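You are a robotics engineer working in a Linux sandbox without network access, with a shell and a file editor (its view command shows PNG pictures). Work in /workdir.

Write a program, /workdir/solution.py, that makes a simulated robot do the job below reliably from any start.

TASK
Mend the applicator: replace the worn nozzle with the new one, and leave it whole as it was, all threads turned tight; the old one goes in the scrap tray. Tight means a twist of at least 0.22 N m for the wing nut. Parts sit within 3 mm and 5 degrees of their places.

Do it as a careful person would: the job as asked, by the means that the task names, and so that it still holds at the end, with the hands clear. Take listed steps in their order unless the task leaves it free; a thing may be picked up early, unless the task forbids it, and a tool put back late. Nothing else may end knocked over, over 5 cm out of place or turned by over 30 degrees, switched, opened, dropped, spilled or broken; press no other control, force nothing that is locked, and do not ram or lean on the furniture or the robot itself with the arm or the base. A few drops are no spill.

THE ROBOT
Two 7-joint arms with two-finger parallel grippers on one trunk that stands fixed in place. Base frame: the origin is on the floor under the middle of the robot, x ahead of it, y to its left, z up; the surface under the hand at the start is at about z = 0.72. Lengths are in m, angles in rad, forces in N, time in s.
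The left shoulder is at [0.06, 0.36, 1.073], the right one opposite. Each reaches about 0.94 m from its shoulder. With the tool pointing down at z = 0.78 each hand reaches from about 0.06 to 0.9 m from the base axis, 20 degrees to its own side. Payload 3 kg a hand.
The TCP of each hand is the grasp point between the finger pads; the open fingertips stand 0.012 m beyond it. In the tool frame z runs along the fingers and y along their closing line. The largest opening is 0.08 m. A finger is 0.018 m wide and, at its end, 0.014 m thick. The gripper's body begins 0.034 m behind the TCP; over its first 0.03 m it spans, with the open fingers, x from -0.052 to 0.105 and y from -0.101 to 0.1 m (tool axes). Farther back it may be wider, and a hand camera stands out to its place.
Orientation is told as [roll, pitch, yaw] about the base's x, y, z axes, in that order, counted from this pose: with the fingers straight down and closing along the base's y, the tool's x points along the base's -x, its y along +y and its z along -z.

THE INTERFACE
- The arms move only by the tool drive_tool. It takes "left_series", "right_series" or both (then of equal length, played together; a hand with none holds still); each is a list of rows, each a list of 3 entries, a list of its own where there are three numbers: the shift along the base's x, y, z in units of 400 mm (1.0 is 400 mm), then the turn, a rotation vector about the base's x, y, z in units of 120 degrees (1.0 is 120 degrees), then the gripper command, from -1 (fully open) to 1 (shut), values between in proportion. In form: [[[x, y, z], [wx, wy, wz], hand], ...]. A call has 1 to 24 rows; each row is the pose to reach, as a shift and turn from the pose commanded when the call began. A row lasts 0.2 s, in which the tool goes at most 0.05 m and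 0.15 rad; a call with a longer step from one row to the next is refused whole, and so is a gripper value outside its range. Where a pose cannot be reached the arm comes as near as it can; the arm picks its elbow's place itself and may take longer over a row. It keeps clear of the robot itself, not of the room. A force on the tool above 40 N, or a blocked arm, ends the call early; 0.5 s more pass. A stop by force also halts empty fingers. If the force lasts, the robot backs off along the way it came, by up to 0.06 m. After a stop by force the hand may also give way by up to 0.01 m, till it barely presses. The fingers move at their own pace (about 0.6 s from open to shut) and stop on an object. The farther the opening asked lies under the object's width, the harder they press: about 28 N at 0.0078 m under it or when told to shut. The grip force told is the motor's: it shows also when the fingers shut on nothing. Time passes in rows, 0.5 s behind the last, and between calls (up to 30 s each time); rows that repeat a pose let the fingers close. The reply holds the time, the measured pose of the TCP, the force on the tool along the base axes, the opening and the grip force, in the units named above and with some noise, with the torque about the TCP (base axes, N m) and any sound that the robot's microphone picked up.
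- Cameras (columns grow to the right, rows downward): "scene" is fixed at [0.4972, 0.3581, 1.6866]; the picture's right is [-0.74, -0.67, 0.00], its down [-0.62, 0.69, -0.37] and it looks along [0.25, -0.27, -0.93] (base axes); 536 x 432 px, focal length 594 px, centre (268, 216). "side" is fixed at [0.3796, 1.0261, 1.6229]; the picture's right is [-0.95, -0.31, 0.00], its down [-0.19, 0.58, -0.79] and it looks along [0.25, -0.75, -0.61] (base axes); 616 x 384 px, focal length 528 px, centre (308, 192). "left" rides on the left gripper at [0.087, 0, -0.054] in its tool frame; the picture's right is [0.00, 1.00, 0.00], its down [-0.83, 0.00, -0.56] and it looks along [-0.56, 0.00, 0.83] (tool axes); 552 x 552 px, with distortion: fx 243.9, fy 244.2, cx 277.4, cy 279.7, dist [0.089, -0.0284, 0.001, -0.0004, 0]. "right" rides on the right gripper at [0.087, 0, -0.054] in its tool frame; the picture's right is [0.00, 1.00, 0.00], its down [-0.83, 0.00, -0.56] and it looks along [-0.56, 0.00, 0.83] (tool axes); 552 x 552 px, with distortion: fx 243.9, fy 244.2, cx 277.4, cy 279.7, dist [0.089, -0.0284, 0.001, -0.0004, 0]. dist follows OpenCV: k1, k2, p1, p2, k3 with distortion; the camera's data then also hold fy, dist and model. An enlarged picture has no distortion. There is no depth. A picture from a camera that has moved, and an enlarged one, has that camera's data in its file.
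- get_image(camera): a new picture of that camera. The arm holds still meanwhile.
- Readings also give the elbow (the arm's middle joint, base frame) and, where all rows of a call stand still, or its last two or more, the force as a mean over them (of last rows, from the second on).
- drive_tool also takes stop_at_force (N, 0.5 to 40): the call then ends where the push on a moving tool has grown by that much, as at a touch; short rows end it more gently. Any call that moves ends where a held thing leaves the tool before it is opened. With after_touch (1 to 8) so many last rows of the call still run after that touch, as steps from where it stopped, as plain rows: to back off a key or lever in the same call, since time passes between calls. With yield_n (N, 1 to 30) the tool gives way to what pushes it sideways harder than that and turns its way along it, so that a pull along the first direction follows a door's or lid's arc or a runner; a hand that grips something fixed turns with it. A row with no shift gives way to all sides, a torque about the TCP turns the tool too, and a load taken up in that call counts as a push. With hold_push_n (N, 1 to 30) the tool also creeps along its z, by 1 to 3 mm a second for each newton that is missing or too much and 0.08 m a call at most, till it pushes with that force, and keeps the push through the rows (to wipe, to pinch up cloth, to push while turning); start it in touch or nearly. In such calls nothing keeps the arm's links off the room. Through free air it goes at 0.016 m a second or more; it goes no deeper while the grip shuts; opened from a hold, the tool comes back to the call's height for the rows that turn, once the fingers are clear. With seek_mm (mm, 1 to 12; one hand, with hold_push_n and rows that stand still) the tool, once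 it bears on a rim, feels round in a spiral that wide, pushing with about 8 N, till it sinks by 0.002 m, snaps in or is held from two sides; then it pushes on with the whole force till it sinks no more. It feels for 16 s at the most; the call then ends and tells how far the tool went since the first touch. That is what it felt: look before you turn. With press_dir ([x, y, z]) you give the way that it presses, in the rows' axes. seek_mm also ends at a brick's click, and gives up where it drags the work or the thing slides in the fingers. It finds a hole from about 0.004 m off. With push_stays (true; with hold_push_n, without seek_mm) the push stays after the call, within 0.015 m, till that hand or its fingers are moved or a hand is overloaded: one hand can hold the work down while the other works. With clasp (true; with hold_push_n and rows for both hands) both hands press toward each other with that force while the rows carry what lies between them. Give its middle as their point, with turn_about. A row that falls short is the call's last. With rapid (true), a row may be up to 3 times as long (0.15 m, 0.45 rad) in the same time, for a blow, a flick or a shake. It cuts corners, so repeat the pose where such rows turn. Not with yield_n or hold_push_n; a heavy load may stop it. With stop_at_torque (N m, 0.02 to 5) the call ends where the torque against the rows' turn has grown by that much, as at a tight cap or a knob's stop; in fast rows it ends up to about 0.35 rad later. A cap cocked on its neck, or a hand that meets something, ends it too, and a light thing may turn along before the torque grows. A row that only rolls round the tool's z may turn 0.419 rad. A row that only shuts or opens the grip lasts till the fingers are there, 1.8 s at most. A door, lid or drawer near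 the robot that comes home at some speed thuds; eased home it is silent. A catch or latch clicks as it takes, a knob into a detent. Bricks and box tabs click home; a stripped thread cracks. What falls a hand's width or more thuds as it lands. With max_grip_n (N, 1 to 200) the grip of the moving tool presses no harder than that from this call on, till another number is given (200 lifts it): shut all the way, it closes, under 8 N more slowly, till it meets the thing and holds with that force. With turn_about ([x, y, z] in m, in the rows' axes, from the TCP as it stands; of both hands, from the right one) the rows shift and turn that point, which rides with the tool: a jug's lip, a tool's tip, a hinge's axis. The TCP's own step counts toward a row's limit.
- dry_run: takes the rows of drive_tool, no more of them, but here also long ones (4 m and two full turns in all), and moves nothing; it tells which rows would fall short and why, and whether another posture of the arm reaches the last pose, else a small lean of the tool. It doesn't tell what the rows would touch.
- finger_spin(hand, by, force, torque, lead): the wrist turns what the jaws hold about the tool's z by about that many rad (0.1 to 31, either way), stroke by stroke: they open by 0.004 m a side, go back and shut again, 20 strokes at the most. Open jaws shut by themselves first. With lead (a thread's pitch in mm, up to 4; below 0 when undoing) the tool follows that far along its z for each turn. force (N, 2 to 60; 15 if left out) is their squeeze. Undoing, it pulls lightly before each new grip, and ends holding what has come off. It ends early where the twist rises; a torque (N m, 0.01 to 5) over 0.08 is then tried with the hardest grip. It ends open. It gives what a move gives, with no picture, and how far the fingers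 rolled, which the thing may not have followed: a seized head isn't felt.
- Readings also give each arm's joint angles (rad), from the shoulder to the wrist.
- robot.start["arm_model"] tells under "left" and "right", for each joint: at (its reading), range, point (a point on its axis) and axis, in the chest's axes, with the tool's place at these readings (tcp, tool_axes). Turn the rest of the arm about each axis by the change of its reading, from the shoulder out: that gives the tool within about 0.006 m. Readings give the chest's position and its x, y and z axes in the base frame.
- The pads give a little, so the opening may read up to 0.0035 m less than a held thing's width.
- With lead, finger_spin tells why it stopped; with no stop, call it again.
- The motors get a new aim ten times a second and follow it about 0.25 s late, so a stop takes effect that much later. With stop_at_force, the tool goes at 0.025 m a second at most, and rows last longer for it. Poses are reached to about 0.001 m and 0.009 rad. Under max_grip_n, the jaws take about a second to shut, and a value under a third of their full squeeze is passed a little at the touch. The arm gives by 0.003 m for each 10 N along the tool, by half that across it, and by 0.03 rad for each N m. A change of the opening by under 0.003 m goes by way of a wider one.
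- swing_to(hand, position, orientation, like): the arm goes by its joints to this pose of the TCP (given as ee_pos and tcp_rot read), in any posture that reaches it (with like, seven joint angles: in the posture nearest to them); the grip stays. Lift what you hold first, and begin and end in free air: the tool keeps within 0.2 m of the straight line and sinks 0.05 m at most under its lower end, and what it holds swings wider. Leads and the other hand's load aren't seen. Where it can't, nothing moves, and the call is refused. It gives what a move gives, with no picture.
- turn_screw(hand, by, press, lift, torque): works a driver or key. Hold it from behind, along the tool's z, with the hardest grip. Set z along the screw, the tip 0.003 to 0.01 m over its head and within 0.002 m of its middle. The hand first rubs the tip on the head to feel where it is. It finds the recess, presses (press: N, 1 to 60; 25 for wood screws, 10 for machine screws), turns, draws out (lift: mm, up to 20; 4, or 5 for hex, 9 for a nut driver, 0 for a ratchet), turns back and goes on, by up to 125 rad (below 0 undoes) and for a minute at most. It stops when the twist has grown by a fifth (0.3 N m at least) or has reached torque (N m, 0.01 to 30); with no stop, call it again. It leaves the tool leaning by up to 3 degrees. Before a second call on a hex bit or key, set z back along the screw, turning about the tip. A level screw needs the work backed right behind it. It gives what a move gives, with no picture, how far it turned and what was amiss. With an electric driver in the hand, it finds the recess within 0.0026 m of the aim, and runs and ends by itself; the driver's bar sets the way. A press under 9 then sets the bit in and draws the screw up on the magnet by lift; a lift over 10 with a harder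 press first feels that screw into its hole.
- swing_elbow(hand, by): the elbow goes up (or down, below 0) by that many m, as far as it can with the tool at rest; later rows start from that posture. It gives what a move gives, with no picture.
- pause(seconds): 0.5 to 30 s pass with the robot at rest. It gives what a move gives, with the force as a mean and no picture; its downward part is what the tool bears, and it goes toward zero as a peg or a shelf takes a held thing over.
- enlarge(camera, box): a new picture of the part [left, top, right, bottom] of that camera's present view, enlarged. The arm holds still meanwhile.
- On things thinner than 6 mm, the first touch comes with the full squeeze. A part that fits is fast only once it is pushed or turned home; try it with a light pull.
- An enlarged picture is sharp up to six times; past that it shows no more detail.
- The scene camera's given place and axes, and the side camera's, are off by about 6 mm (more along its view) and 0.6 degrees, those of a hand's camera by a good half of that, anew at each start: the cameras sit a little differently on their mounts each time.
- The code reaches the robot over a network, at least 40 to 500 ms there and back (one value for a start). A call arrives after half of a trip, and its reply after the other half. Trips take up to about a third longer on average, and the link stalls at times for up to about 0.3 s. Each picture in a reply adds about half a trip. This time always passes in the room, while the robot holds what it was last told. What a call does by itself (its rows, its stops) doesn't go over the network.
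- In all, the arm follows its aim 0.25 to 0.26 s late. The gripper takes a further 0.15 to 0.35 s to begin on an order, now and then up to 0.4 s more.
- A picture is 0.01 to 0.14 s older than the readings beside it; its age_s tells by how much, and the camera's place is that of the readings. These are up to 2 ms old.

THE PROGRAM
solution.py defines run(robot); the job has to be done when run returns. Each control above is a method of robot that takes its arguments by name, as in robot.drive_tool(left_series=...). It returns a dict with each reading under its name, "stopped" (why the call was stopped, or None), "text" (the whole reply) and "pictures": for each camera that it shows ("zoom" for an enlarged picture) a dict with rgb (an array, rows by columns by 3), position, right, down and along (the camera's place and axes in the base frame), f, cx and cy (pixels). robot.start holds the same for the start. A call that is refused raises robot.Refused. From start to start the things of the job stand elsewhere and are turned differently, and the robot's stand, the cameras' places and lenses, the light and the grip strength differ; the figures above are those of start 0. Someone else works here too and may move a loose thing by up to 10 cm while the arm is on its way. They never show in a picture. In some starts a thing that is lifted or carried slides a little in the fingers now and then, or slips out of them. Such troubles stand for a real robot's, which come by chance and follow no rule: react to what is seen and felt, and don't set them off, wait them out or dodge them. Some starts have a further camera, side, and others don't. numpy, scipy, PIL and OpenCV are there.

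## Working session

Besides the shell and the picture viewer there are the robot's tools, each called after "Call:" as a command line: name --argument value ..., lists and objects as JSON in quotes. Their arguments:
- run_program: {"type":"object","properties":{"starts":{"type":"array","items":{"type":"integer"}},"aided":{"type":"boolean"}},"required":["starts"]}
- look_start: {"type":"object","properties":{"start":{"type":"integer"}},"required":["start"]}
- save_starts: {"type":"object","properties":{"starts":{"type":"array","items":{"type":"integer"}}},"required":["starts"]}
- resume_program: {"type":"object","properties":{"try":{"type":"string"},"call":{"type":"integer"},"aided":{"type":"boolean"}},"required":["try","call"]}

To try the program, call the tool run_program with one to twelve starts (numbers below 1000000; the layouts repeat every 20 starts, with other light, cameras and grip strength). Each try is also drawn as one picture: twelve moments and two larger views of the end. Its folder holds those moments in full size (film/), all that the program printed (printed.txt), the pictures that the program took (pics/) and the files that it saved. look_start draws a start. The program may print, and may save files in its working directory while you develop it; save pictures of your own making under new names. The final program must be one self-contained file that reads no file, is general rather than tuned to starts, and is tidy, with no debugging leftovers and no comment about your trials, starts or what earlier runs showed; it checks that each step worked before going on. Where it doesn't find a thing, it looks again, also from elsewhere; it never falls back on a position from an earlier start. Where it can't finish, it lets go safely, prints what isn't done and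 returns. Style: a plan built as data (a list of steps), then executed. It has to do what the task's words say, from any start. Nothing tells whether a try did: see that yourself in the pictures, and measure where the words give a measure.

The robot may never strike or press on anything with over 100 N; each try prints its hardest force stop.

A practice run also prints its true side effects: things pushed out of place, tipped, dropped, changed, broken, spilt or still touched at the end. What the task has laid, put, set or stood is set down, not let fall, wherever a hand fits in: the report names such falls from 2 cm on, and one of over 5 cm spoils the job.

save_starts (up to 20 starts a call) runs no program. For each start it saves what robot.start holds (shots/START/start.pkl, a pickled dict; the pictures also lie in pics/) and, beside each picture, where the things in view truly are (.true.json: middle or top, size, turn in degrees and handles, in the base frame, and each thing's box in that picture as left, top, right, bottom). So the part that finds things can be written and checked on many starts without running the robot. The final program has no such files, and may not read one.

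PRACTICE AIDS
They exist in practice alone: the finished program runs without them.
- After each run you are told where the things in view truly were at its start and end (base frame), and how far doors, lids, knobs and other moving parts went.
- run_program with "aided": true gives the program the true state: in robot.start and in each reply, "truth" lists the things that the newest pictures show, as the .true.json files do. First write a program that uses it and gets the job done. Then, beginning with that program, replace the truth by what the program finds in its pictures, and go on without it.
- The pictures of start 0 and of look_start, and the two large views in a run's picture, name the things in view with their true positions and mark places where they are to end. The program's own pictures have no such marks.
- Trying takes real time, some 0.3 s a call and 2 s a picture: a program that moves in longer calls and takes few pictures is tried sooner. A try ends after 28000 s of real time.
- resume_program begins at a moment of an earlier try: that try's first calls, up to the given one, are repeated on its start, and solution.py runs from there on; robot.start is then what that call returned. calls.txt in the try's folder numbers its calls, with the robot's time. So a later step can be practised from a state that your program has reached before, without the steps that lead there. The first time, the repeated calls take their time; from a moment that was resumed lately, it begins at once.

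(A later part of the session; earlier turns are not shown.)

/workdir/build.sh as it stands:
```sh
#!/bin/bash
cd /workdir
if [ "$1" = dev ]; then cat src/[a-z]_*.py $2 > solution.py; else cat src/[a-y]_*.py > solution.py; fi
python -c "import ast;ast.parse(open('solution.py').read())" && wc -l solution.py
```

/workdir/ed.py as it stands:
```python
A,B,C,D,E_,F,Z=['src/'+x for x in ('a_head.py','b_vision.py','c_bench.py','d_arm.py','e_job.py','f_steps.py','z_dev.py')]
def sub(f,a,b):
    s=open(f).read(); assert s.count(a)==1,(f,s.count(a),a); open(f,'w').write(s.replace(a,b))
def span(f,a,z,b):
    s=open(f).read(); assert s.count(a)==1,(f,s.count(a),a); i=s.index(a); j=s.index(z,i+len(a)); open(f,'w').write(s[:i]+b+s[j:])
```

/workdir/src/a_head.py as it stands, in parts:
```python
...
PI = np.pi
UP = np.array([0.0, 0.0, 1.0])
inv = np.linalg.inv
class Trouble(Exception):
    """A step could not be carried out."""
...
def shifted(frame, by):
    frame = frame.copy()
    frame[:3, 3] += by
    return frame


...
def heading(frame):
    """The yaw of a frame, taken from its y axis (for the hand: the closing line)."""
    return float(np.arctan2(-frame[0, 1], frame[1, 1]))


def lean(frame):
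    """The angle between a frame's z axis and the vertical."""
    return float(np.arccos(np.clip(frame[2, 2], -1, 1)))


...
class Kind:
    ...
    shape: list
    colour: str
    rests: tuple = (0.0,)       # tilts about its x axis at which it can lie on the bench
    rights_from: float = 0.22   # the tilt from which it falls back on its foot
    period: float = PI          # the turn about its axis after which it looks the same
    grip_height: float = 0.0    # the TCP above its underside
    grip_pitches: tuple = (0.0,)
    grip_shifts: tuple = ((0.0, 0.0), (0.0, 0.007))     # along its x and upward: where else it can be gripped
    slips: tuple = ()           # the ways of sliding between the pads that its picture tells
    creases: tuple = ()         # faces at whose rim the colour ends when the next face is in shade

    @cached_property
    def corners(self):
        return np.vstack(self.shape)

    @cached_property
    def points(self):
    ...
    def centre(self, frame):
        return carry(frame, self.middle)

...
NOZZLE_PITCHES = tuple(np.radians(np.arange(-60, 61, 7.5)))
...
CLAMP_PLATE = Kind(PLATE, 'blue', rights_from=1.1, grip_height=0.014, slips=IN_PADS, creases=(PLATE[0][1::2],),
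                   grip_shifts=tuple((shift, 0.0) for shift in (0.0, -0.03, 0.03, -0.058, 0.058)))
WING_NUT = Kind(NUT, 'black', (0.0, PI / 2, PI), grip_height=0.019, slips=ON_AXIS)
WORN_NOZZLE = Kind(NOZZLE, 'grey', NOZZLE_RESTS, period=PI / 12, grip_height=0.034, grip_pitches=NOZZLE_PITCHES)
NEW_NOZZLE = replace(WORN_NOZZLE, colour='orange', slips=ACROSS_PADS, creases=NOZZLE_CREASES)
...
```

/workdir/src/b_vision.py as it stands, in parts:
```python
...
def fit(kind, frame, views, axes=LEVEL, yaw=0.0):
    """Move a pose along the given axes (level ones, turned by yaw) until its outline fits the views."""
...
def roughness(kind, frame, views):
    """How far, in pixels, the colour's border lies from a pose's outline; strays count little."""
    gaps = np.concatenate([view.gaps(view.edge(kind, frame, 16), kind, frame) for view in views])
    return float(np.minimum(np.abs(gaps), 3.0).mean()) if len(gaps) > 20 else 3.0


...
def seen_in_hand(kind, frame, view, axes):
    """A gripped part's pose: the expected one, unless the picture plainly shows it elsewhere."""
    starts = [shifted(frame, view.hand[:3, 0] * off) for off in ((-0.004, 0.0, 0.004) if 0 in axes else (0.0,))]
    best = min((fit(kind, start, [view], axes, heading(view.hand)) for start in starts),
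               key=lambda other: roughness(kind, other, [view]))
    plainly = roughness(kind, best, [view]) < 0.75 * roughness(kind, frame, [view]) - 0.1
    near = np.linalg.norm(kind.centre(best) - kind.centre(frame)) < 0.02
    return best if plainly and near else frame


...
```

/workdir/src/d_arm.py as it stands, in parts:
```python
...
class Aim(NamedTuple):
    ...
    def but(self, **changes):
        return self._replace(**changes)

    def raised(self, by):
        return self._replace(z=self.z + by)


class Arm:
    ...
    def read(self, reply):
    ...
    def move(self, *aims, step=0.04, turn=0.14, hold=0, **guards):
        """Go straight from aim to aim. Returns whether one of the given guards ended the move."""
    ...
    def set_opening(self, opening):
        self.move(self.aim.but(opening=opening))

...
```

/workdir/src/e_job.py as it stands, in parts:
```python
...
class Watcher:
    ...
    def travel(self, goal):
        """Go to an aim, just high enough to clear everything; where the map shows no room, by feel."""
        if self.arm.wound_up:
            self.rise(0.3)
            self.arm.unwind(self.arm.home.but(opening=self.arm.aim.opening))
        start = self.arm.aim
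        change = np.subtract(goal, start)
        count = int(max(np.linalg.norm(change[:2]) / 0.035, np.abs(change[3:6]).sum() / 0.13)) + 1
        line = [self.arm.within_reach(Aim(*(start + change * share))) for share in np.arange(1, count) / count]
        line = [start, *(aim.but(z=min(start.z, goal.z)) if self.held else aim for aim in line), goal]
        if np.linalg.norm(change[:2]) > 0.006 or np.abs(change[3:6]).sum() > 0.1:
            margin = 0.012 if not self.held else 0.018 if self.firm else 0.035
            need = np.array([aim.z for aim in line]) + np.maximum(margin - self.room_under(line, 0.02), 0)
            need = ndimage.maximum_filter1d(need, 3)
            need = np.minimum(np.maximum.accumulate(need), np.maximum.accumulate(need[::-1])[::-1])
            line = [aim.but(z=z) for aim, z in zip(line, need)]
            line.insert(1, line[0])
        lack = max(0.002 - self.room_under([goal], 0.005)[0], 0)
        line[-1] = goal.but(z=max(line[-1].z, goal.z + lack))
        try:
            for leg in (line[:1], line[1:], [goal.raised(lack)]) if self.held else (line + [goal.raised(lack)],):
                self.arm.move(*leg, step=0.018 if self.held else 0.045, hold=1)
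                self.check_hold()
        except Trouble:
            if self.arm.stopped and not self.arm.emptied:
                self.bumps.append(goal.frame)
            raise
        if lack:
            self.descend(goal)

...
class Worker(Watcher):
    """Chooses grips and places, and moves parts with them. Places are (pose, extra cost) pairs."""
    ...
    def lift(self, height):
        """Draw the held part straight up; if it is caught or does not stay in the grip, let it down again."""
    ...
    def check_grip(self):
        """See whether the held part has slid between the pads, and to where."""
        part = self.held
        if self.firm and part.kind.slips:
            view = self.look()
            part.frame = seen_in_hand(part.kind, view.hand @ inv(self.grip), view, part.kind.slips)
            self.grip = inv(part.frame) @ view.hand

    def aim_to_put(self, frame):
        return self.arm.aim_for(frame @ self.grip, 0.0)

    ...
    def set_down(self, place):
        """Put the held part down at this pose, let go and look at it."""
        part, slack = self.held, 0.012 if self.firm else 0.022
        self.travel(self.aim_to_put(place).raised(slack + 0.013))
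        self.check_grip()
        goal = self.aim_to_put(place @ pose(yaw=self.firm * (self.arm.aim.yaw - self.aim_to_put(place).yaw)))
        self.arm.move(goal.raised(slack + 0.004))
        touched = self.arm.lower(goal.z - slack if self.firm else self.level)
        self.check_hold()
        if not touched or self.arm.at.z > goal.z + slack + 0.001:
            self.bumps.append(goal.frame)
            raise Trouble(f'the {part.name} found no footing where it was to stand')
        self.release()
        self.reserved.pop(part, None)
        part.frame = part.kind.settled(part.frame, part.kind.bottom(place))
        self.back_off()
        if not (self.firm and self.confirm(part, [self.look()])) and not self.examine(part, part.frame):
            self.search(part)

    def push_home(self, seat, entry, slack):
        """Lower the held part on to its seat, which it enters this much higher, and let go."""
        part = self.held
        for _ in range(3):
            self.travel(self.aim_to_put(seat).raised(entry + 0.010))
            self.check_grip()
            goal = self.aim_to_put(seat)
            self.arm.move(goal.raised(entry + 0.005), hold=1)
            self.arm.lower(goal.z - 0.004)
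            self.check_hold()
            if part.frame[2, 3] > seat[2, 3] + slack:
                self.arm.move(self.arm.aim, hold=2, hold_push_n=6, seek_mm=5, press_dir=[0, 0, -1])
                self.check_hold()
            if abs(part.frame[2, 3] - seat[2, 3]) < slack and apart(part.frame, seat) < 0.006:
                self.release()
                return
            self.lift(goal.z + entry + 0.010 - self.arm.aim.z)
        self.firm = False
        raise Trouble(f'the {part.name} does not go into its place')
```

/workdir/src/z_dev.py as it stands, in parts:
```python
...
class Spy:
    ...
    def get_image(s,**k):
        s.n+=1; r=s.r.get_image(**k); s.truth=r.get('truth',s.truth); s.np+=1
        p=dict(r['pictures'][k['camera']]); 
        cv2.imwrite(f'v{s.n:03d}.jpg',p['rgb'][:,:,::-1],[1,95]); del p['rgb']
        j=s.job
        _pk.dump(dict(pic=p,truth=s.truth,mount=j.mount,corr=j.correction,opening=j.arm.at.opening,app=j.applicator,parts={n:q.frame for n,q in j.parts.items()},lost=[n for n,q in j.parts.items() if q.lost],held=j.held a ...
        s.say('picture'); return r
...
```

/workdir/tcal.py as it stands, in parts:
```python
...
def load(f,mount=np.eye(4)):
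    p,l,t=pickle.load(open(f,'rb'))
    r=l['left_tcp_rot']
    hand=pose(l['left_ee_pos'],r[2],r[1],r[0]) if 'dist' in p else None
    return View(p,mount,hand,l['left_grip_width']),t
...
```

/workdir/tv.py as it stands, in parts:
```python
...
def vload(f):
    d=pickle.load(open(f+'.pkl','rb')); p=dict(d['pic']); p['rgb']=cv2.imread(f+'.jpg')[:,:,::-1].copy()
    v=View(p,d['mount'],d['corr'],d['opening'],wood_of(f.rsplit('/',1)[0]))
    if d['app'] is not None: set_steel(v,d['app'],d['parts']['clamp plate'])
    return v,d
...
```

```bash
cd /workdir; wc -l runs/039_start76/calls.txt; sed -n '168,236p' runs/039_start76/calls.txt | cut -c1-170; ls runs/039_start76/pics | grep png | tail -22 | tr '\n' ' '
```

```text
236 runs/039_start76/calls.txt
168 354.0 s drive_tool
169 355.0 s drive_tool
170 355.1 s get_image
171 356.2 s drive_tool
172 357.4 s drive_tool
173 358.4 s drive_tool
174 359.3 s drive_tool
175 360.4 s drive_tool
176 362.9 s drive_tool
177 363.9 s drive_tool
178 365.9 s drive_tool
179 366.9 s drive_tool
180 367.0 s get_image
181 368.1 s drive_tool
182 369.3 s drive_tool
183 370.3 s drive_tool
184 371.1 s drive_tool
185 372.3 s drive_tool
186 374.7 s drive_tool
187 375.7 s drive_tool
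188 380.5 s drive_tool
189 381.5 s drive_tool
190 381.6 s get_image
191 382.7 s drive_tool
192 384.5 s drive_tool
193 385.5 s drive_tool
194 386.3 s drive_tool
195 387.6 s drive_tool
196 390.0 s drive_tool
197 391.0 s drive_tool
198 394.4 s drive_tool
199 397.6 s drive_tool
200 398.6 s drive_tool
201 398.6 s get_image
202 399.8 s drive_tool
203 401.0 s drive_tool
204 402.1 s drive_tool
205 402.9 s drive_tool
206 404.0 s drive_tool
207 406.4 s drive_tool
208 407.4 s drive_tool
209 410.6 s drive_tool
210 411.6 s drive_tool
211 411.7 s get_image
212 412.8 s drive_tool
213 414.0 s drive_tool
214 415.0 s drive_tool
215 415.8 s drive_tool
216 417.0 s drive_tool
217 419.4 s drive_tool
218 420.4 s drive_tool
219 424.0 s drive_tool
220 427.4 s drive_tool
221 428.4 s drive_tool
222 428.5 s get_image
223 429.6 s drive_tool
224 430.8 s drive_tool
225 431.8 s drive_tool
226 432.6 s drive_tool
227 433.7 s drive_tool
228 436.1 s drive_tool
229 447.5 s drive_tool
230 451.3 s drive_tool
231 452.5 s drive_tool
232 453.3 s drive_tool
233 454.5 s drive_tool
234 455.5 s drive_tool
235 456.7 s drive_tool
236 460.3 s drive_tool
018_left.png 020_left.png 023_left.png 029_left.png 031_left.png 035_left.png 097_left.png 102_left.png 105_left.png 160_left.png 165_left.png 168_left.png 172_left.png 177_left.png 183_left.png 193_left.png 204_left.png 214_left.png 225_left.png 237_left.png 247_left.png 259_left.png 
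```

View /workdir/runs/039_start76/film.png

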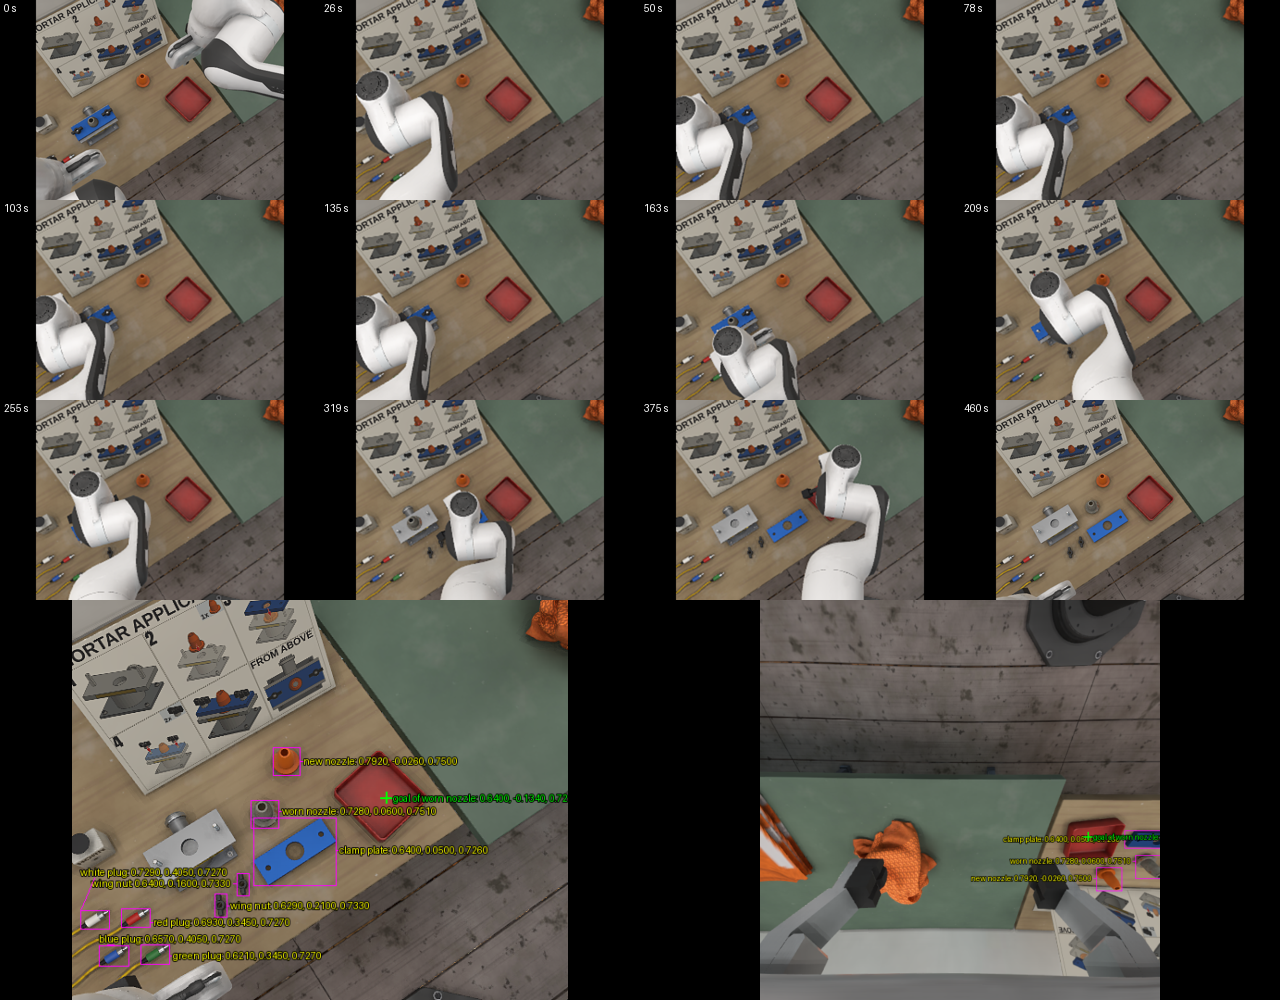

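```bash
cd /workdir && python - <<'EOF'
import cv2,numpy as np,json
ims=[]
for n in (168,172,177,183,193,204):
    ims.append(cv2.imread(f'runs/039_start76/pics/{n}_left.png')); d=json.load(open(f'runs/039_start76/pics/{n}_left.json')); print(n,np.round(d['position'],3),np.round(d['along'],2))
cv2.imwrite('view/a.png',np.vstack([np.hstack(ims[:3]),np.hstack(ims[3:])]))
EOF
grep -n get_image runs/039_start76/calls.txt | tail -13 | tr '\n' ' '; ls runs/039_start76
```

```text
168 [0.736 0.287 0.908] [ 0.   -0.56 -0.83]
172 [0.737 0.287 0.853] [ 0.   -0.56 -0.83]
177 [0.642 0.137 0.811] [ 0.   -0.56 -0.83]
183 [0.642 0.138 0.84 ] [ 0.   -0.55 -0.83]
193 [ 0.581 -0.065  0.856] [ 0.4  -0.4  -0.83]
204 [ 0.617 -0.052  0.856] [ 0.15 -0.54 -0.83]
130:130 291.8 s get_image 135:135 298.3 s get_image 137:137 302.6 s get_image 141:141 308.1 s get_image 146:146 317.6 s get_image 151:151 323.8 s get_image 160:160 343.0 s get_image 170:170 355.1 s get_image 180:180 367.0 s get_image 190:190 381.6 s get_image 201:201 398.6 s get_image 211:211 411.7 s get_image 222:222 428.5 s get_image calls.txt
film
film.png
pics
printed.txt
solution.py
```

View /workdir/view/a.png

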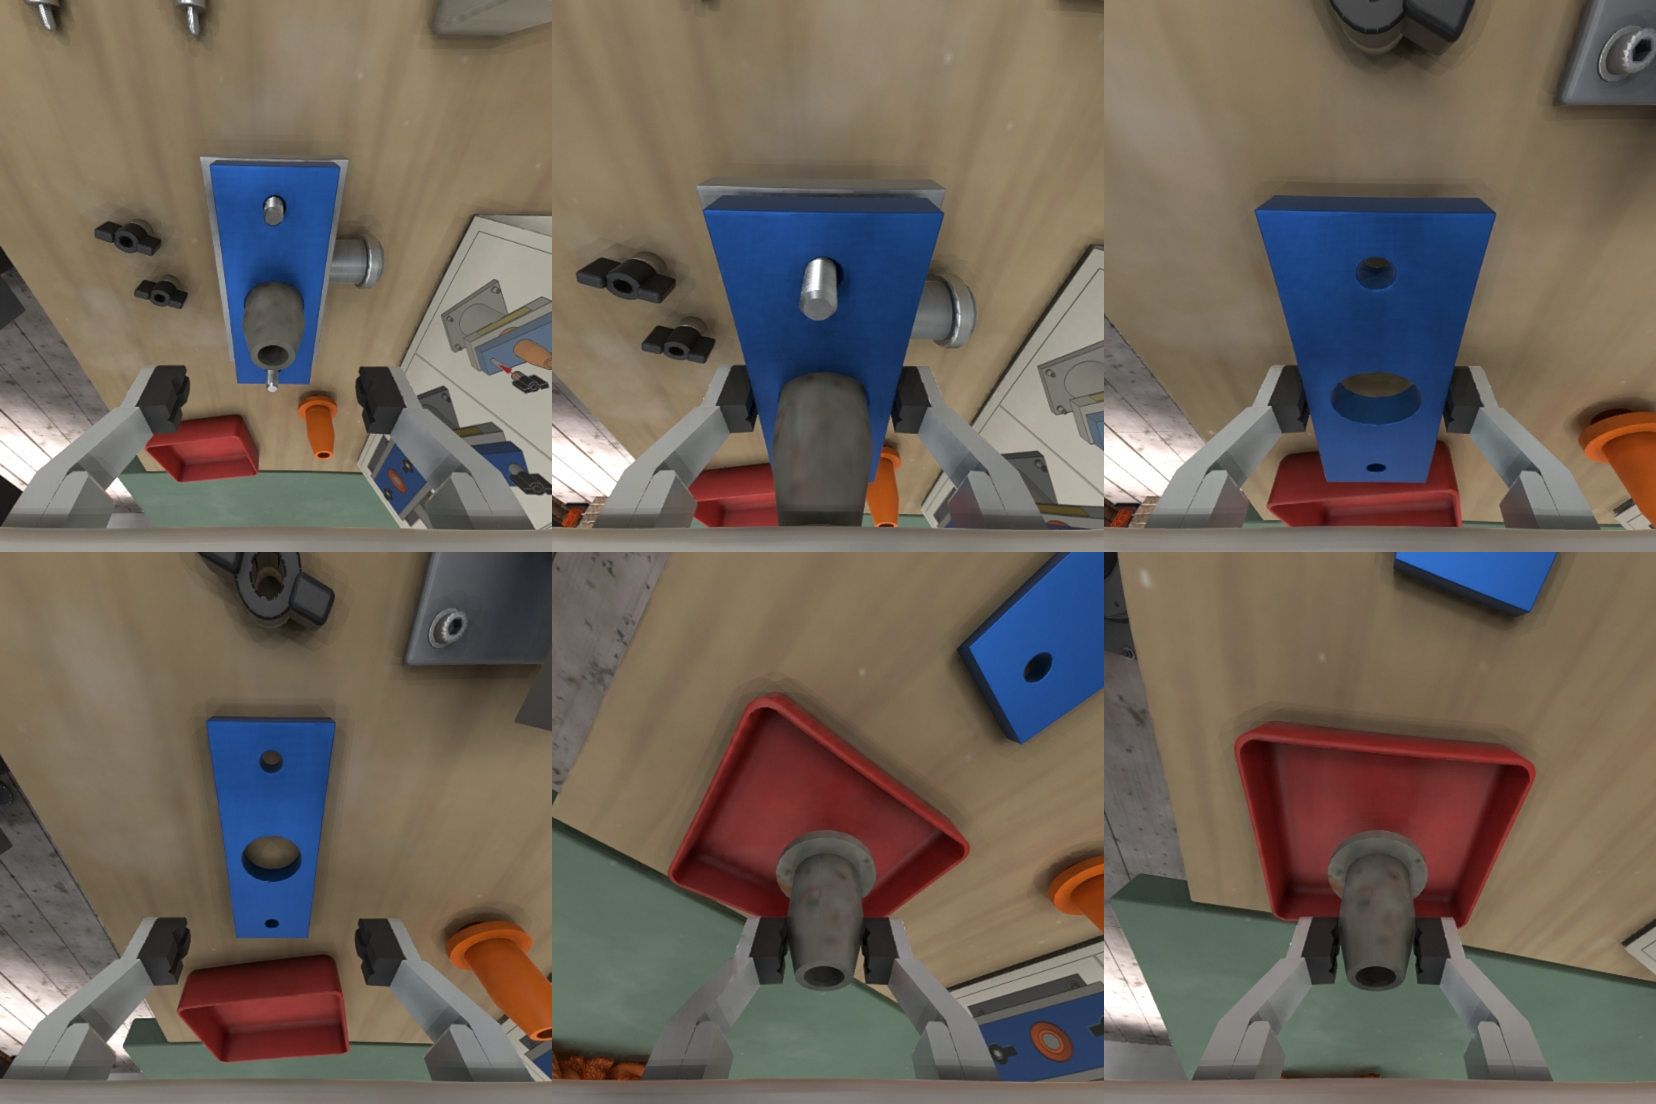

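```bash
cd /workdir && echo "STOP_AFTER='put the worn nozzle in the scrap tray'" > exp/worn.py && ./build.sh dev exp/worn.py
```

```text
1958 solution.py
```

Call:
run_program --starts '[76]' --aided true

```text
start 76: the program ran to its end; ended at 375 s after 177 calls; force stops 0; side effects: none; picture: runs/040_start76/film.png
truly, at the start (base frame, m): new nozzle middle [0.792, -0.026, 0.75], turned -123.0 degrees; clamp plate middle [0.735, 0.2, 0.794], turned -90.0 degrees; wing nut middle [0.735, 0.256, 0.813], turned -90.0 degrees; wing nut middle [0.735, 0.144, 0.813], turned -90.0 degrees; worn nozzle middle [0.735, 0.2, 0.803], turned -90.0 degrees; scrap top [0.64, -0.127, 0.724], turned -78.0 degrees; scrap tray middle [0.64, -0.127, 0.735], turned -78.0 degrees; green plug middle [0.621, 0.345, 0.727], turned 1.0 degrees; red plug middle [0.693, 0.345, 0.727], turned 1.0 degrees; blue plug middle [0.657, 0.405, 0.727], turned 1.0 degrees; white plug middle [0.729, 0.405, 0.727], turned 1.0 degrees; applicator leaflet middle [0.973, 0.015, 0.853], turned -91.0 degrees
truly, at the end (base frame, m): new nozzle middle [0.792, -0.026, 0.75], turned -123.0 degrees; clamp plate middle [0.641, 0.05, 0.726], turned -91.0 degrees; wing nut middle [0.629, 0.211, 0.733], turned -22.0 degrees; wing nut middle [0.64, 0.16, 0.733], turned -22.0 degrees; worn nozzle middle [0.64, -0.128, 0.754], turned -89.0 degrees; scrap top [0.64, -0.127, 0.724], turned -78.0 degrees; green plug middle [0.621, 0.345, 0.727], turned 1.0 degrees; blue plug middle [0.657, 0.405, 0.727], turned 1.0 degrees; red plug middle [0.693, 0.345, 0.727], turned 1.0 degrees; white plug middle [0.729, 0.405, 0.727], turned 1.0 degrees
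```

```bash
cd /workdir && cat > solution.py <<'EOF'
def run(robot):
    r=robot.get_image(camera='left')
    s=robot.start
    print(s['left_ee_pos'],s['left_tcp_rot'],s['left_grip_width'],[(t['name'],t.get('centre'),t.get('tilt')) for t in r['truth'] if 'worn' in t['name'] or 'tray' in t['name']])
EOF
grep -B1 -A12 "take \|worn nozzle in the" runs/040_start76/log.txt | tail -32 | cut -c1-190
```

```text
[153 336s]   drive 3  [0.6394, 0.0492, 0.7575] [0.0, -0.002, -1.569] F [-0.1, -0.4, -1.9] T 0.03 w 0.0518 [[0.5, 0.8, -0.0, 1.7, 0.0, 0.6, -1.1]]
[153 336s] check_hold  clamp plate at [0.6394 0.0492 0.7499] yaw -89.9 lean 0.1 | err [-0.6  1.2 -0.1] true yaw -90.0 tilt 0   
[154 336s] picture
[154 336s] check_grip  clamp plate at [0.6402 0.0481 0.7496] yaw -89.9 lean 0.5 | err [0.2 0.1 0.6] true yaw -90.0 tilt 0  inhand [  1.6  -0.  -13.3] 
[155 337s]   drive 1  [0.6393, 0.0514, 0.748] [0.003, 0.007, -1.569] F [0.3, -0.5, -1.7] T 0.0 w 0.0518 [[0.5, 0.8, -0.0, 1.7, 0.0, 0.6, -1.1]]
[156 339s]   drive 14 {'stop_at_force': 4} [0.6406, 0.0512, 0.7339] [-0.002, 0.004, -1.573] F [0.0, 0.2, -2.6] T -0.01 w 0.0518 [[0.5, 0.9, -0.0, 1.7, 0.0, 0.6, -1.1], "stopped in row 10 (le
[156 339s] check_hold  clamp plate at [0.6406 0.0497 0.7266] yaw -90.1 lean 0.3 | err [-0.4 -0.3  0.6] true yaw -91.0 tilt 0   
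--
[159 342s] confirm True clamp plate at [0.6415 0.0502 0.7261] yaw -90.6 lean 0.0 | err [0.5 0.2 0.1] true yaw -91.0 tilt 0 agree 0.95  
[159 342s] ===== put the worn nozzle in the scrap tray
[159 342s] best_move worn nozzle 0.3s cost 0.0/0.0 w 0.032 [0.736 0.2   0.807] [-45.0, 0.0, 0.0] -> [ 0.641 -0.126  0.758] [-45.0, 0.0, 0.0] tilt 0
[160 345s]   drive 11  [0.736, 0.2014, 0.8632] [-0.002, 0.007, -0.787] F [-0.1, 0.1, 0.1] T 0.01 w 0.0487 [[0.4, 0.7, -0.2, 1.6, 0.1, 0.9, -0.6]]
[160 345s] check_hold     
[161 346s]   drive 1  [0.7363, 0.2012, 0.8625] [0.0, -0.002, -0.78] F [-1.1, -0.4, -0.3] T -0.04 w 0.0487 [[0.4, 0.7, -0.2, 1.6, 0.2, 0.8, -0.6]]
[162 349s]   drive 12 {'stop_at_force': 5} [0.7362, 0.2007, 0.806] [0.0, 0.0, -0.782] F [0.1, 0.8, 0.0] T -0.03 w 0.0487 [[0.4, 0.8, -0.2, 1.6, 0.2, 0.8, -0.7]]
[162 349s] check_hold     
[163 351s]   drive 1  [0.7362, 0.2005, 0.8059] [0.0, 0.0, -0.782] F [-0.4, 0.3, -0.1] T 0.0 w 0.031 [[0.4, 0.8, -0.2, 1.6, 0.2, 0.8, -0.7]]
[163 351s] check_hold  worn nozzle at [0.7362 0.2005 0.8036] yaw -89.8 lean 0.0 | err [ 0.2 -0.5 -0.4] true yaw -89.0 tilt 1   
[164 354s]   drive 11 {'stop_at_force': 12} [0.7368, 0.2011, 0.8359] [0.0, 0.002, -0.782] F [-0.6, 0.7, -0.1] T 0.02 w 0.031 [[0.4, 0.8, -0.2, 1.6, 0.2, 0.8, -0.7]]
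[164 354s] take  worn nozzle at [0.7368 0.2011 0.8336] yaw -89.8 lean 0.1 | err [-0.2  0.1 -0.4] true yaw -89.0 tilt 1  inhand [  0.    0.  -32.8] 
[164 354s] best_move worn nozzle 0.0s cost 0.0/0.0 w 0.031 [0.737 0.201 0.836] [-45.0, 0.0, 0.0] -> [ 0.641 -0.126  0.757] [-45.0, 0.0, 0.0] tilt 0
[165 355s]   drive 3  [0.7358, 0.1999, 0.8641] [0.0, 0.002, -0.782] F [1.1, 0.4, -0.3] T 0.01 w 0.031 [[0.4, 0.7, -0.2, 1.6, 0.2, 0.9, -0.6]]
[165 355s] check_hold  worn nozzle at [0.7358 0.1999 0.8618] yaw -89.8 lean 0.1 | err [-0.2 -0.1 -0.2] true yaw -89.0 tilt 1   
[166 360s]   drive 24  [0.6412, -0.1263, 0.8009] [0.0, 0.002, -0.782] F [-0.2, -0.6, -0.8] T 0.01 w 0.031 [[0.8, 1.0, -0.1, 1.2, 0.1, 0.9, -0.1]]
[166 360s] check_hold  worn nozzle at [ 0.6412 -0.1263  0.7986] yaw -89.8 lean 0.1 | err [ 0.2 -0.3 -0.4] true yaw -89.0 tilt 1   
[167 361s]   drive 2  [0.6412, -0.1262, 0.8007] [0.0, 0.002, -0.782] F [-0.2, -0.9, -0.5] T 0.01 w 0.031 [[0.8, 1.0, -0.1, 1.2, 0.1, 0.9, -0.1]]
[167 361s] check_hold  worn nozzle at [ 0.6412 -0.1262  0.7984] yaw -89.8 lean 0.1 | err [ 0.2 -0.2 -0.6] true yaw -89.0 tilt 1   
[168 361s] picture
[168 361s] confirm True scrap tray at [ 0.6404 -0.1277  0.7351] yaw 101.6 lean 0.0 | err [ 0.4 -0.7  0.1] true yaw -78.0 tilt 0 agree 0.97  
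[168 361s] best_move worn nozzle 0.0s cost 0.0/0.0 w 0.031 [ 0.641 -0.126  0.801] [-45.0, 0.0, 0.0] -> [ 0.64  -0.128  0.757] [-45.0, 0.0, 0.0] tilt 0
[169 362s]   drive 2  [0.6412, -0.1262, 0.8008] [0.0, 0.002, -0.782] F [0.5, 0.2, 0.2] T 0.0 w 0.031 [[0.8, 1.0, -0.1, 1.2, 0.1, 0.9, -0.1]]
[169 362s] check_hold  worn nozzle at [ 0.6412 -0.1262  0.7985] yaw -89.8 lean 0.1 | err [ 0.2 -0.2 -0.5] true yaw -89.0 tilt 1   
```

Call:
resume_program --try "039_start76" --call 159 --aided true

```text
start 76: the program ran to its end; ended at 343 s after 1 calls; force stops 0; side effects: nz worn is still touched; picture: runs/041_start76/film.png
truly, at the start (base frame, m): new nozzle middle [0.792, -0.026, 0.75], turned -123.0 degrees; clamp plate middle [0.735, 0.2, 0.794], turned -90.0 degrees; wing nut middle [0.735, 0.256, 0.813], turned -90.0 degrees; wing nut middle [0.735, 0.144, 0.813], turned -90.0 degrees; worn nozzle middle [0.735, 0.2, 0.803], turned -90.0 degrees; scrap top [0.64, -0.127, 0.724], turned -78.0 degrees; scrap tray middle [0.64, -0.127, 0.735], turned -78.0 degrees; green plug middle [0.621, 0.345, 0.727], turned 1.0 degrees; red plug middle [0.693, 0.345, 0.727], turned 1.0 degrees; blue plug middle [0.657, 0.405, 0.727], turned 1.0 degrees; white plug middle [0.729, 0.405, 0.727], turned 1.0 degrees; applicator leaflet middle [0.973, 0.015, 0.853], turned -91.0 degrees
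truly, at the end (base frame, m): new nozzle middle [0.792, -0.026, 0.75], turned -123.0 degrees; clamp plate middle [0.64, 0.05, 0.726], turned -90.0 degrees; wing nut middle [0.629, 0.21, 0.733], turned -22.0 degrees; wing nut middle [0.64, 0.16, 0.733], turned -22.0 degrees; worn nozzle middle [0.641, -0.126, 0.781], turned -88.0 degrees; scrap top [0.639, -0.134, 0.724], turned -80.0 degrees; scrap tray middle [0.639, -0.134, 0.735], turned -80.0 degrees; applicator leaflet middle [0.973, 0.015, 0.853], turned -91.0 degrees
[0.6411, -0.1265, 0.804] [-0.004, 0.002, -0.787] 0.0306 [('worn nozzle', [0.641, -0.126, 0.781], 1), ('scrap tray', [0.639, -0.134, 0.735], 0)]
```

```bash
cd /workdir && python - <<'EOF'
from ed import *
sub(A,"""    slips: tuple = () ""","""    sag: float = 0.014          # how far it can slide down between the pads without the opening telling
    slips: tuple = () """)
sub(A,"""period=PI / 12, grip_height=0.034, grip_pitches=NOZZLE_PITCHES)""","""period=PI / 12, grip_height=0.034, grip_pitches=NOZZLE_PITCHES,
                   sag=0.025)""")
sub(B,"""    best = min((fit(kind, start""","""    starts += [shifted(frame, -UP * drop) for drop in np.arange(0.008, kind.sag, 0.008) if 2 in axes]
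    best = min((fit(kind, start""")
sub(B,"kind.centre(frame)) < 0.02\n","kind.centre(frame)) < kind.sag + 0.006\n")
sub(E_,"margin = 0.012 if not self.held else 0.018 if self.firm else 0.035","margin = 0.012 if not self.held else self.held.kind.sag + 0.004 if self.firm else 0.035")
sub(E_,"""        part, slack = self.held, 0.012 if self.firm else 0.022
""","""        part = self.held
        slack = part.kind.sag if self.firm else 0.022
""")
sub(E_,"""            self.bumps.append(goal.frame)
            raise Trouble(f'the {part.name} found no footing""","""            self.bumps.append(goal.frame)
            self.firm = False
            raise Trouble(f'the {part.name} found no footing""")
sub(E_,"self.travel(self.aim_to_put(seat).raised(entry + 0.010))","self.travel(self.aim_to_put(seat).raised(entry + part.kind.sag))")
sub(E_,"self.lift(goal.z + entry + 0.010 - self.arm.aim.z)","self.lift(goal.z + entry + part.kind.sag - self.arm.aim.z)")
EOF
cat > t26.py <<'EOF'
exec(open('tv.py').read())
def old_seen(kind, frame, view, axes):
    starts = [shifted(frame, view.hand[:3, 0] * off) for off in ((-0.004, 0.0, 0.004) if 0 in axes else (0.0,))]
    best = min((fit(kind, start, [view], axes, heading(view.hand)) for start in starts), key=lambda other: roughness(kind, other, [view]))
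    plainly = roughness(kind, best, [view]) < 0.75 * roughness(kind, frame, [view]) - 0.1
    near = np.linalg.norm(kind.centre(best) - kind.centre(frame)) < 0.02
    return best if plainly and near else frame
K={'left nut':WING_NUT,'right nut':WING_NUT,'clamp plate':CLAMP_PLATE,'new nozzle':NEW_NOZZLE}
from collections import defaultdict
R=defaultdict(list)
for run in sorted(glob.glob('runs/034_start*'))[int(sys.argv[1])::2]:
    for f in sorted(glob.glob(run+'/v*.pkl')):
        d=pickle.load(open(f,'rb'))
        if d['held'] not in K: continue
        k=K[d['held']]; v,d=vload(f[:-4]); fr=v.hand@inv(d['grip'])
        if lean(fr)>0.1: continue
        T=[t for t in d['truth'] if t['name']==('wing nut' if k is WING_NUT else d['held'])]
        if not T: continue
        c=min((np.array(t['centre']) for t in T),key=lambda c:np.linalg.norm(c-k.centre(fr)))
        if np.linalg.norm(c-k.centre(fr))>0.025: continue
        for up in (0,0.006,0.012)+((0.018,0.024) if k is NEW_NOZZLE else ()):
            g=shifted(fr,UP*up); R[k.colour,up].append([np.linalg.norm(k.centre(fn(k,g,v,k.slips))-c)*1000 for fn in (old_seen,seen_in_hand)])
for key,r in sorted(R.items()):
    r=np.array(r); print(key,len(r),'median',np.round(np.median(r,0),1),'max',np.round(r.max(0),1),'n>2.5',(r>2.5).sum(0))
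EOF
(OMP_NUM_THREADS=1 timeout 550 python t26.py 0 > /tmp/o0 & OMP_NUM_THREADS=1 timeout 550 python t26.py 1 > /tmp/o1; wait); cat /tmp/o0 /tmp/o1; cat exp/skip.py exp/drops.py
```

```text
('black', 0) 24 median [1. 1.] max [3.3 3.3] n>2.5 [1 1]
('black', 0.006) 24 median [1.2 1. ] max [6.9 6.9] n>2.5 [7 3]
('black', 0.012) 24 median [6.2 1.2] max [12.9 12.9] n>2.5 [12  7]
('blue', 0) 12 median [1.  0.9] max [1.8 1.8] n>2.5 [0 0]
('blue', 0.006) 12 median [1. 1.] max [1.8 1.8] n>2.5 [0 0]
('blue', 0.012) 12 median [1.2 1.1] max [2.1 2.1] n>2.5 [0 0]
('orange', 0) 6 median [1.2 1.2] max [2.3 2.3] n>2.5 [0 0]
('orange', 0.006) 6 median [2.4 2.4] max [21.5 14.4] n>2.5 [2 2]
('orange', 0.012) 6 median [7.1 2.4] max [27.5 20.6] n>2.5 [3 2]
('orange', 0.018) 6 median [18.5 10. ] max [33.5 33.5] n>2.5 [5 3]
('orange', 0.024) 6 median [24.5 13.1] max [39.5 39.5] n>2.5 [6 3]
('black', 0) 24 median [1.4 1.3] max [2.3 2.3] n>2.5 [0 0]
('black', 0.006) 24 median [1.5 1.3] max [7.7 6.7] n>2.5 [9 3]
('black', 0.012) 24 median [1.7 1.4] max [13.6 13.6] n>2.5 [11  8]
('blue', 0) 12 median [1.4 1.4] max [3.4 3.4] n>2.5 [2 2]
('blue', 0.006) 12 median [1.2 1.2] max [2.5 2.5] n>2.5 [1 1]
('blue', 0.012) 12 median [1.4 1.4] max [2.7 2.7] n>2.5 [2 2]
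('orange', 0) 6 median [1.4 1.4] max [1.5 1.5] n>2.5 [0 0]
('orange', 0.006) 6 median [1.6 1.6] max [3.1 7.9] n>2.5 [1 2]
('orange', 0.012) 6 median [2.5 1.6] max [23.9  7.4] n>2.5 [3 2]
('orange', 0.018) 6 median [17.9  1.6] max [18.9  2.9] n>2.5 [5 1]
('orange', 0.024) 6 median [24.3  1.6] max [24.9  3.2] n>2.5 [6 1]
SKIP=('run the','tighten','try the','inspect')
SKIP=('run the','tighten','try the','inspect')
_done={}
def DROPS(spy,k):
    """drop each step's part once, at a random row of its first long carry"""
    rows=k['left_series']; key=spy.step
    if len(k)>1 or len(rows)<7 or rows[0][2]<0.9 or _done.get(key): return None
    rng=np.random.default_rng(int(abs(spy.start['right_ee_pos'][0])*1e4)+spy.n)
    _done[key]=1
    if rng.random()>PROB: return None
    return int(rng.integers(1,max(len(rows)-3,2)))
PROB=0.6
MAXCPU=600; MAXCALLS=1000
```

```bash
cd /workdir && cat > exp/slide.py <<'EOF'
SKIP=('run the','tighten','try the','inspect')
_lift=Worker.lift; _slid=set()
def _lift2(self,height):
    p=self.held; key=(p.name,SPY.step)
    if height==0.03 and self.firm and key not in _slid:
        _slid.add(key); rng=np.random.default_rng(int(abs(SPY.start['right_ee_pos'][0])*1e4)+SPY.n)
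        S={'blue':rng.uniform(0.002,0.007),'black':rng.uniform(0.004,0.013)}.get(p.kind.colour,rng.uniform(0.010,0.025))
        SPY.say('INJECT SLIDE',p.name,round(S,4)); a=self.arm.aim; g=self.grip; self.held=None
        w=min(self.width+0.008,0.08); self.arm.set_opening(w); self.arm.move(a.raised(S).but(opening=w),step=0.005,hold=1); self.arm.set_opening(0.0); self.held=p
    return _lift(self,height)
Worker.lift=_lift2
MAXCPU=600; MAXCALLS=1000
EOF
./build.sh dev exp/slide.py
```

```text
1974 solution.py
```

Call:
run_program --starts '[200,201,202,206,208,211]' --aided true

```text
start 200: the program ran to its end; ended at 745 s after 353 calls; force stops 0; side effects: none; picture: runs/042_start200/film.png
truly, at the start (base frame, m): new nozzle middle [0.615, 0.142, 0.75], turned -66.0 degrees; clamp plate middle [0.735, 0.25, 0.794], turned -90.0 degrees; wing nut middle [0.735, 0.306, 0.813], turned -90.0 degrees; wing nut middle [0.735, 0.194, 0.813], turned -90.0 degrees; worn nozzle middle [0.735, 0.25, 0.803], turned -90.0 degrees; scrap top [0.768, 0.087, 0.724], turned 143.0 degrees; green plug middle [0.621, 0.395, 0.727], turned 1.0 degrees; blue plug middle [0.657, 0.455, 0.727], turned 1.0 degrees; red plug middle [0.693, 0.395, 0.727], turned 1.0 degrees; white plug middle [0.729, 0.455, 0.727], turned 1.0 degrees
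truly, at the end (base frame, m): new nozzle middle [0.734, 0.25, 0.803], turned -95.0 degrees; clamp plate middle [0.734, 0.25, 0.794], turned -90.0 degrees; wing nut middle [0.735, 0.306, 0.819], turned 92.0 degrees; wing nut middle [0.735, 0.194, 0.819], turned 81.0 degrees; worn nozzle middle [0.769, 0.087, 0.754], turned -60.0 degrees; scrap top [0.768, 0.087, 0.724], turned 143.0 degrees; green plug middle [0.621, 0.395, 0.727], turned 1.0 degrees; red plug middle [0.693, 0.395, 0.727], turned 1.0 degrees; blue plug middle [0.657, 0.455, 0.727], turned 1.0 degrees; white plug middle [0.729, 0.455, 0.727], turned 1.0 degrees
put the clamp plate aside: the clamp plate slipped out of the fingers

start 201: the program ran to its end; ended at 697 s after 334 calls; force stops 0; side effects: none; picture: runs/042_start201/film.png
truly, at the start (base frame, m): new nozzle middle [0.671, 0.253, 0.75], turned 94.0 degrees; clamp plate middle [0.735, 0.25, 0.794], turned -90.0 degrees; wing nut middle [0.735, 0.306, 0.813], turned -90.0 degrees; wing nut middle [0.735, 0.194, 0.813], turned -90.0 degrees; worn nozzle middle [0.735, 0.25, 0.803], turned -90.0 degrees; scrap top [0.718, -0.011, 0.724], turned -116.0 degrees; green plug middle [0.621, 0.395, 0.727], turned 1.0 degrees; blue plug middle [0.657, 0.455, 0.727], turned 1.0 degrees
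truly, at the end (base frame, m): new nozzle middle [0.735, 0.25, 0.803], turned 44.0 degrees; clamp plate middle [0.735, 0.249, 0.794], turned -90.0 degrees; wing nut middle [0.735, 0.306, 0.819], turned 92.0 degrees; wing nut middle [0.735, 0.194, 0.819], turned 79.0 degrees; worn nozzle middle [0.721, -0.011, 0.754], turned -30.0 degrees; scrap top [0.718, -0.011, 0.724], turned -116.0 degrees; green plug middle [0.621, 0.395, 0.727], turned 1.0 degrees; red plug middle [0.693, 0.395, 0.727], turned 1.0 degrees; blue plug middle [0.657, 0.455, 0.727], turned 1.0 degrees; white plug middle [0.729, 0.455, 0.727], turned 1.0 degrees
fit the new nozzle: the new nozzle has slid far down in the fingers

start 202: the program ran to its end; ended at 542 s after 284 calls; force stops 0; side effects: none; picture: runs/042_start202/film.png
truly, at the start (base frame, m): new nozzle middle [0.604, 0.245, 0.75], turned 86.0 degrees; clamp plate middle [0.735, 0.25, 0.794], turned -90.0 degrees; wing nut middle [0.735, 0.306, 0.813], turned -90.0 degrees; wing nut middle [0.735, 0.194, 0.813], turned -90.0 degrees; worn nozzle middle [0.735, 0.25, 0.803], turned -90.0 degrees; scrap top [0.615, -0.032, 0.724], turned -73.0 degrees; green plug middle [0.621, 0.395, 0.727], turned 1.0 degrees; blue plug middle [0.657, 0.455, 0.727], turned 1.0 degrees; red plug middle [0.693, 0.395, 0.727], turned 1.0 degrees; white plug middle [0.729, 0.455, 0.727], turned 1.0 degrees; scrap tray middle [0.615, -0.032, 0.735], turned -73.0 degrees
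truly, at the end (base frame, m): new nozzle middle [0.735, 0.25, 0.803], turned 57.0 degrees; clamp plate middle [0.734, 0.251, 0.794], turned -90.0 degrees; wing nut middle [0.735, 0.306, 0.819], turned 96.0 degrees; wing nut middle [0.735, 0.194, 0.819], turned 85.0 degrees; worn nozzle middle [0.615, -0.033, 0.754], turned -76.0 degrees; scrap top [0.615, -0.032, 0.724], turned -73.0 degrees; green plug middle [0.621, 0.395, 0.727], turned 1.0 degrees; red plug middle [0.693, 0.395, 0.727], turned 1.0 degrees; blue plug middle [0.657, 0.455, 0.727], turned 1.0 degrees; white plug middle [0.729, 0.455, 0.727], turned 1.0 degrees

start 206: the program ran to its end; ended at 687 s after 334 calls; force stops 0; side effects: none; picture: runs/042_start206/film.png
truly, at the start (base frame, m): new nozzle middle [0.656, 0.097, 0.75], turned 133.0 degrees; clamp plate middle [0.735, 0.15, 0.794], turned -90.0 degrees; wing nut middle [0.735, 0.206, 0.813], turned -90.0 degrees; wing nut middle [0.735, 0.094, 0.813], turned -90.0 degrees; worn nozzle middle [0.735, 0.15, 0.803], turned -90.0 degrees; scrap top [0.748, -0.142, 0.724], turned -132.0 degrees; green plug middle [0.621, 0.295, 0.727], turned 1.0 degrees; blue plug middle [0.657, 0.355, 0.727], turned 1.0 degrees; red plug middle [0.693, 0.295, 0.727], turned 1.0 degrees; white plug middle [0.729, 0.355, 0.727], turned 1.0 degrees
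truly, at the end (base frame, m): new nozzle middle [0.735, 0.15, 0.803], turned 100.0 degrees; clamp plate middle [0.734, 0.15, 0.794], turned -90.0 degrees; wing nut middle [0.735, 0.206, 0.819], turned -98.0 degrees; wing nut middle [0.735, 0.094, 0.819], turned 74.0 degrees; worn nozzle middle [0.741, -0.136, 0.754], turned -59.0 degrees; scrap top [0.748, -0.142, 0.724], turned -132.0 degrees; green plug middle [0.621, 0.295, 0.727], turned 1.0 degrees; blue plug middle [0.657, 0.355, 0.727], turned 1.0 degrees; red plug middle [0.693, 0.295, 0.727], turned 1.0 degrees; white plug middle [0.729, 0.355, 0.727], turned 1.0 degrees
fit the new nozzle: the new nozzle has slid far down in the fingers

start 208: the program ran to its end; ended at 784 s after 377 calls; force stops 0; side effects: none; picture: runs/042_start208/film.png
truly, at the start (base frame, m): new nozzle middle [0.818, 0.065, 0.75], turned -74.0 degrees; clamp plate middle [0.735, 0.2, 0.794], turned -90.0 degrees; wing nut middle [0.735, 0.256, 0.813], turned -90.0 degrees; wing nut middle [0.735, 0.144, 0.813], turned -90.0 degrees; worn nozzle middle [0.735, 0.2, 0.803], turned -90.0 degrees; scrap top [0.789, -0.122, 0.724], turned -121.0 degrees; green plug middle [0.621, 0.345, 0.727], turned 1.0 degrees; blue plug middle [0.657, 0.405, 0.727], turned 1.0 degrees; red plug middle [0.693, 0.345, 0.727], turned 1.0 degrees; white plug middle [0.729, 0.405, 0.727], turned 1.0 degrees
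truly, at the end (base frame, m): new nozzle middle [0.735, 0.2, 0.803], turned 78.0 degrees; clamp plate middle [0.736, 0.2, 0.794], turned -90.0 degrees; wing nut middle [0.735, 0.256, 0.819], turned 86.0 degrees; wing nut middle [0.735, 0.144, 0.819], turned 76.0 degrees; worn nozzle middle [0.77, -0.109, 0.754], turned -76.0 degrees; scrap top [0.789, -0.123, 0.724], turned -121.0 degrees; green plug middle [0.621, 0.345, 0.727], turned 1.0 degrees; blue plug middle [0.657, 0.405, 0.727], turned 1.0 degrees; red plug middle [0.693, 0.345, 0.727], turned 1.0 degrees; white plug middle [0.729, 0.405, 0.727], turned 1.0 degrees
put the clamp plate aside: a move was stopped (stopped in row 9 (left hand): the held thing left the tool; the commanded pose is now the measured one)
the clamp plate slipped out of the fingers
fit the clamp plate: a move was stopped (stopped in row 9 (left hand): the held thing left the tool; the commanded pose is now the measured one)
the clamp plate slipped out of the fingers

start 211: the program ran to its end; ended at 577 s after 286 calls; force stops 0; side effects: none; picture: runs/042_start211/film.png
truly, at the start (base frame, m): new nozzle middle [0.821, 0.103, 0.75], turned -131.0 degrees; clamp plate middle [0.735, 0.15, 0.794], turned -90.0 degrees; wing nut middle [0.735, 0.206, 0.813], turned -90.0 degrees; wing nut middle [0.735, 0.094, 0.813], turned -90.0 degrees; worn nozzle middle [0.735, 0.15, 0.803], turned -90.0 degrees; scrap top [0.663, 0.023, 0.724], turned 62.0 degrees; green plug middle [0.621, 0.295, 0.727], turned 1.0 degrees; blue plug middle [0.657, 0.355, 0.727], turned 1.0 degrees; scrap tray middle [0.663, 0.023, 0.735], turned 62.0 degrees; red plug middle [0.693, 0.295, 0.727], turned 1.0 degrees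; white plug middle [0.729, 0.355, 0.727], turned 1.0 degrees
truly, at the end (base frame, m): new nozzle middle [0.735, 0.149, 0.803], turned 24.0 degrees; clamp plate middle [0.734, 0.149, 0.794], turned -90.0 degrees; wing nut middle [0.735, 0.206, 0.819], turned 88.0 degrees; wing nut middle [0.735, 0.094, 0.819], turned 80.0 degrees; worn nozzle middle [0.664, 0.023, 0.754], turned -45.0 degrees; scrap top [0.663, 0.023, 0.724], turned 62.0 degrees; green plug middle [0.621, 0.295, 0.727], turned 1.0 degrees; blue plug middle [0.657, 0.355, 0.727], turned 1.0 degrees; red plug middle [0.693, 0.295, 0.727], turned 1.0 degrees; white plug middle [0.729, 0.355, 0.727], turned 1.0 degrees; scrap tray middle [0.663, 0.023, 0.735], turned 62.0 degrees
```

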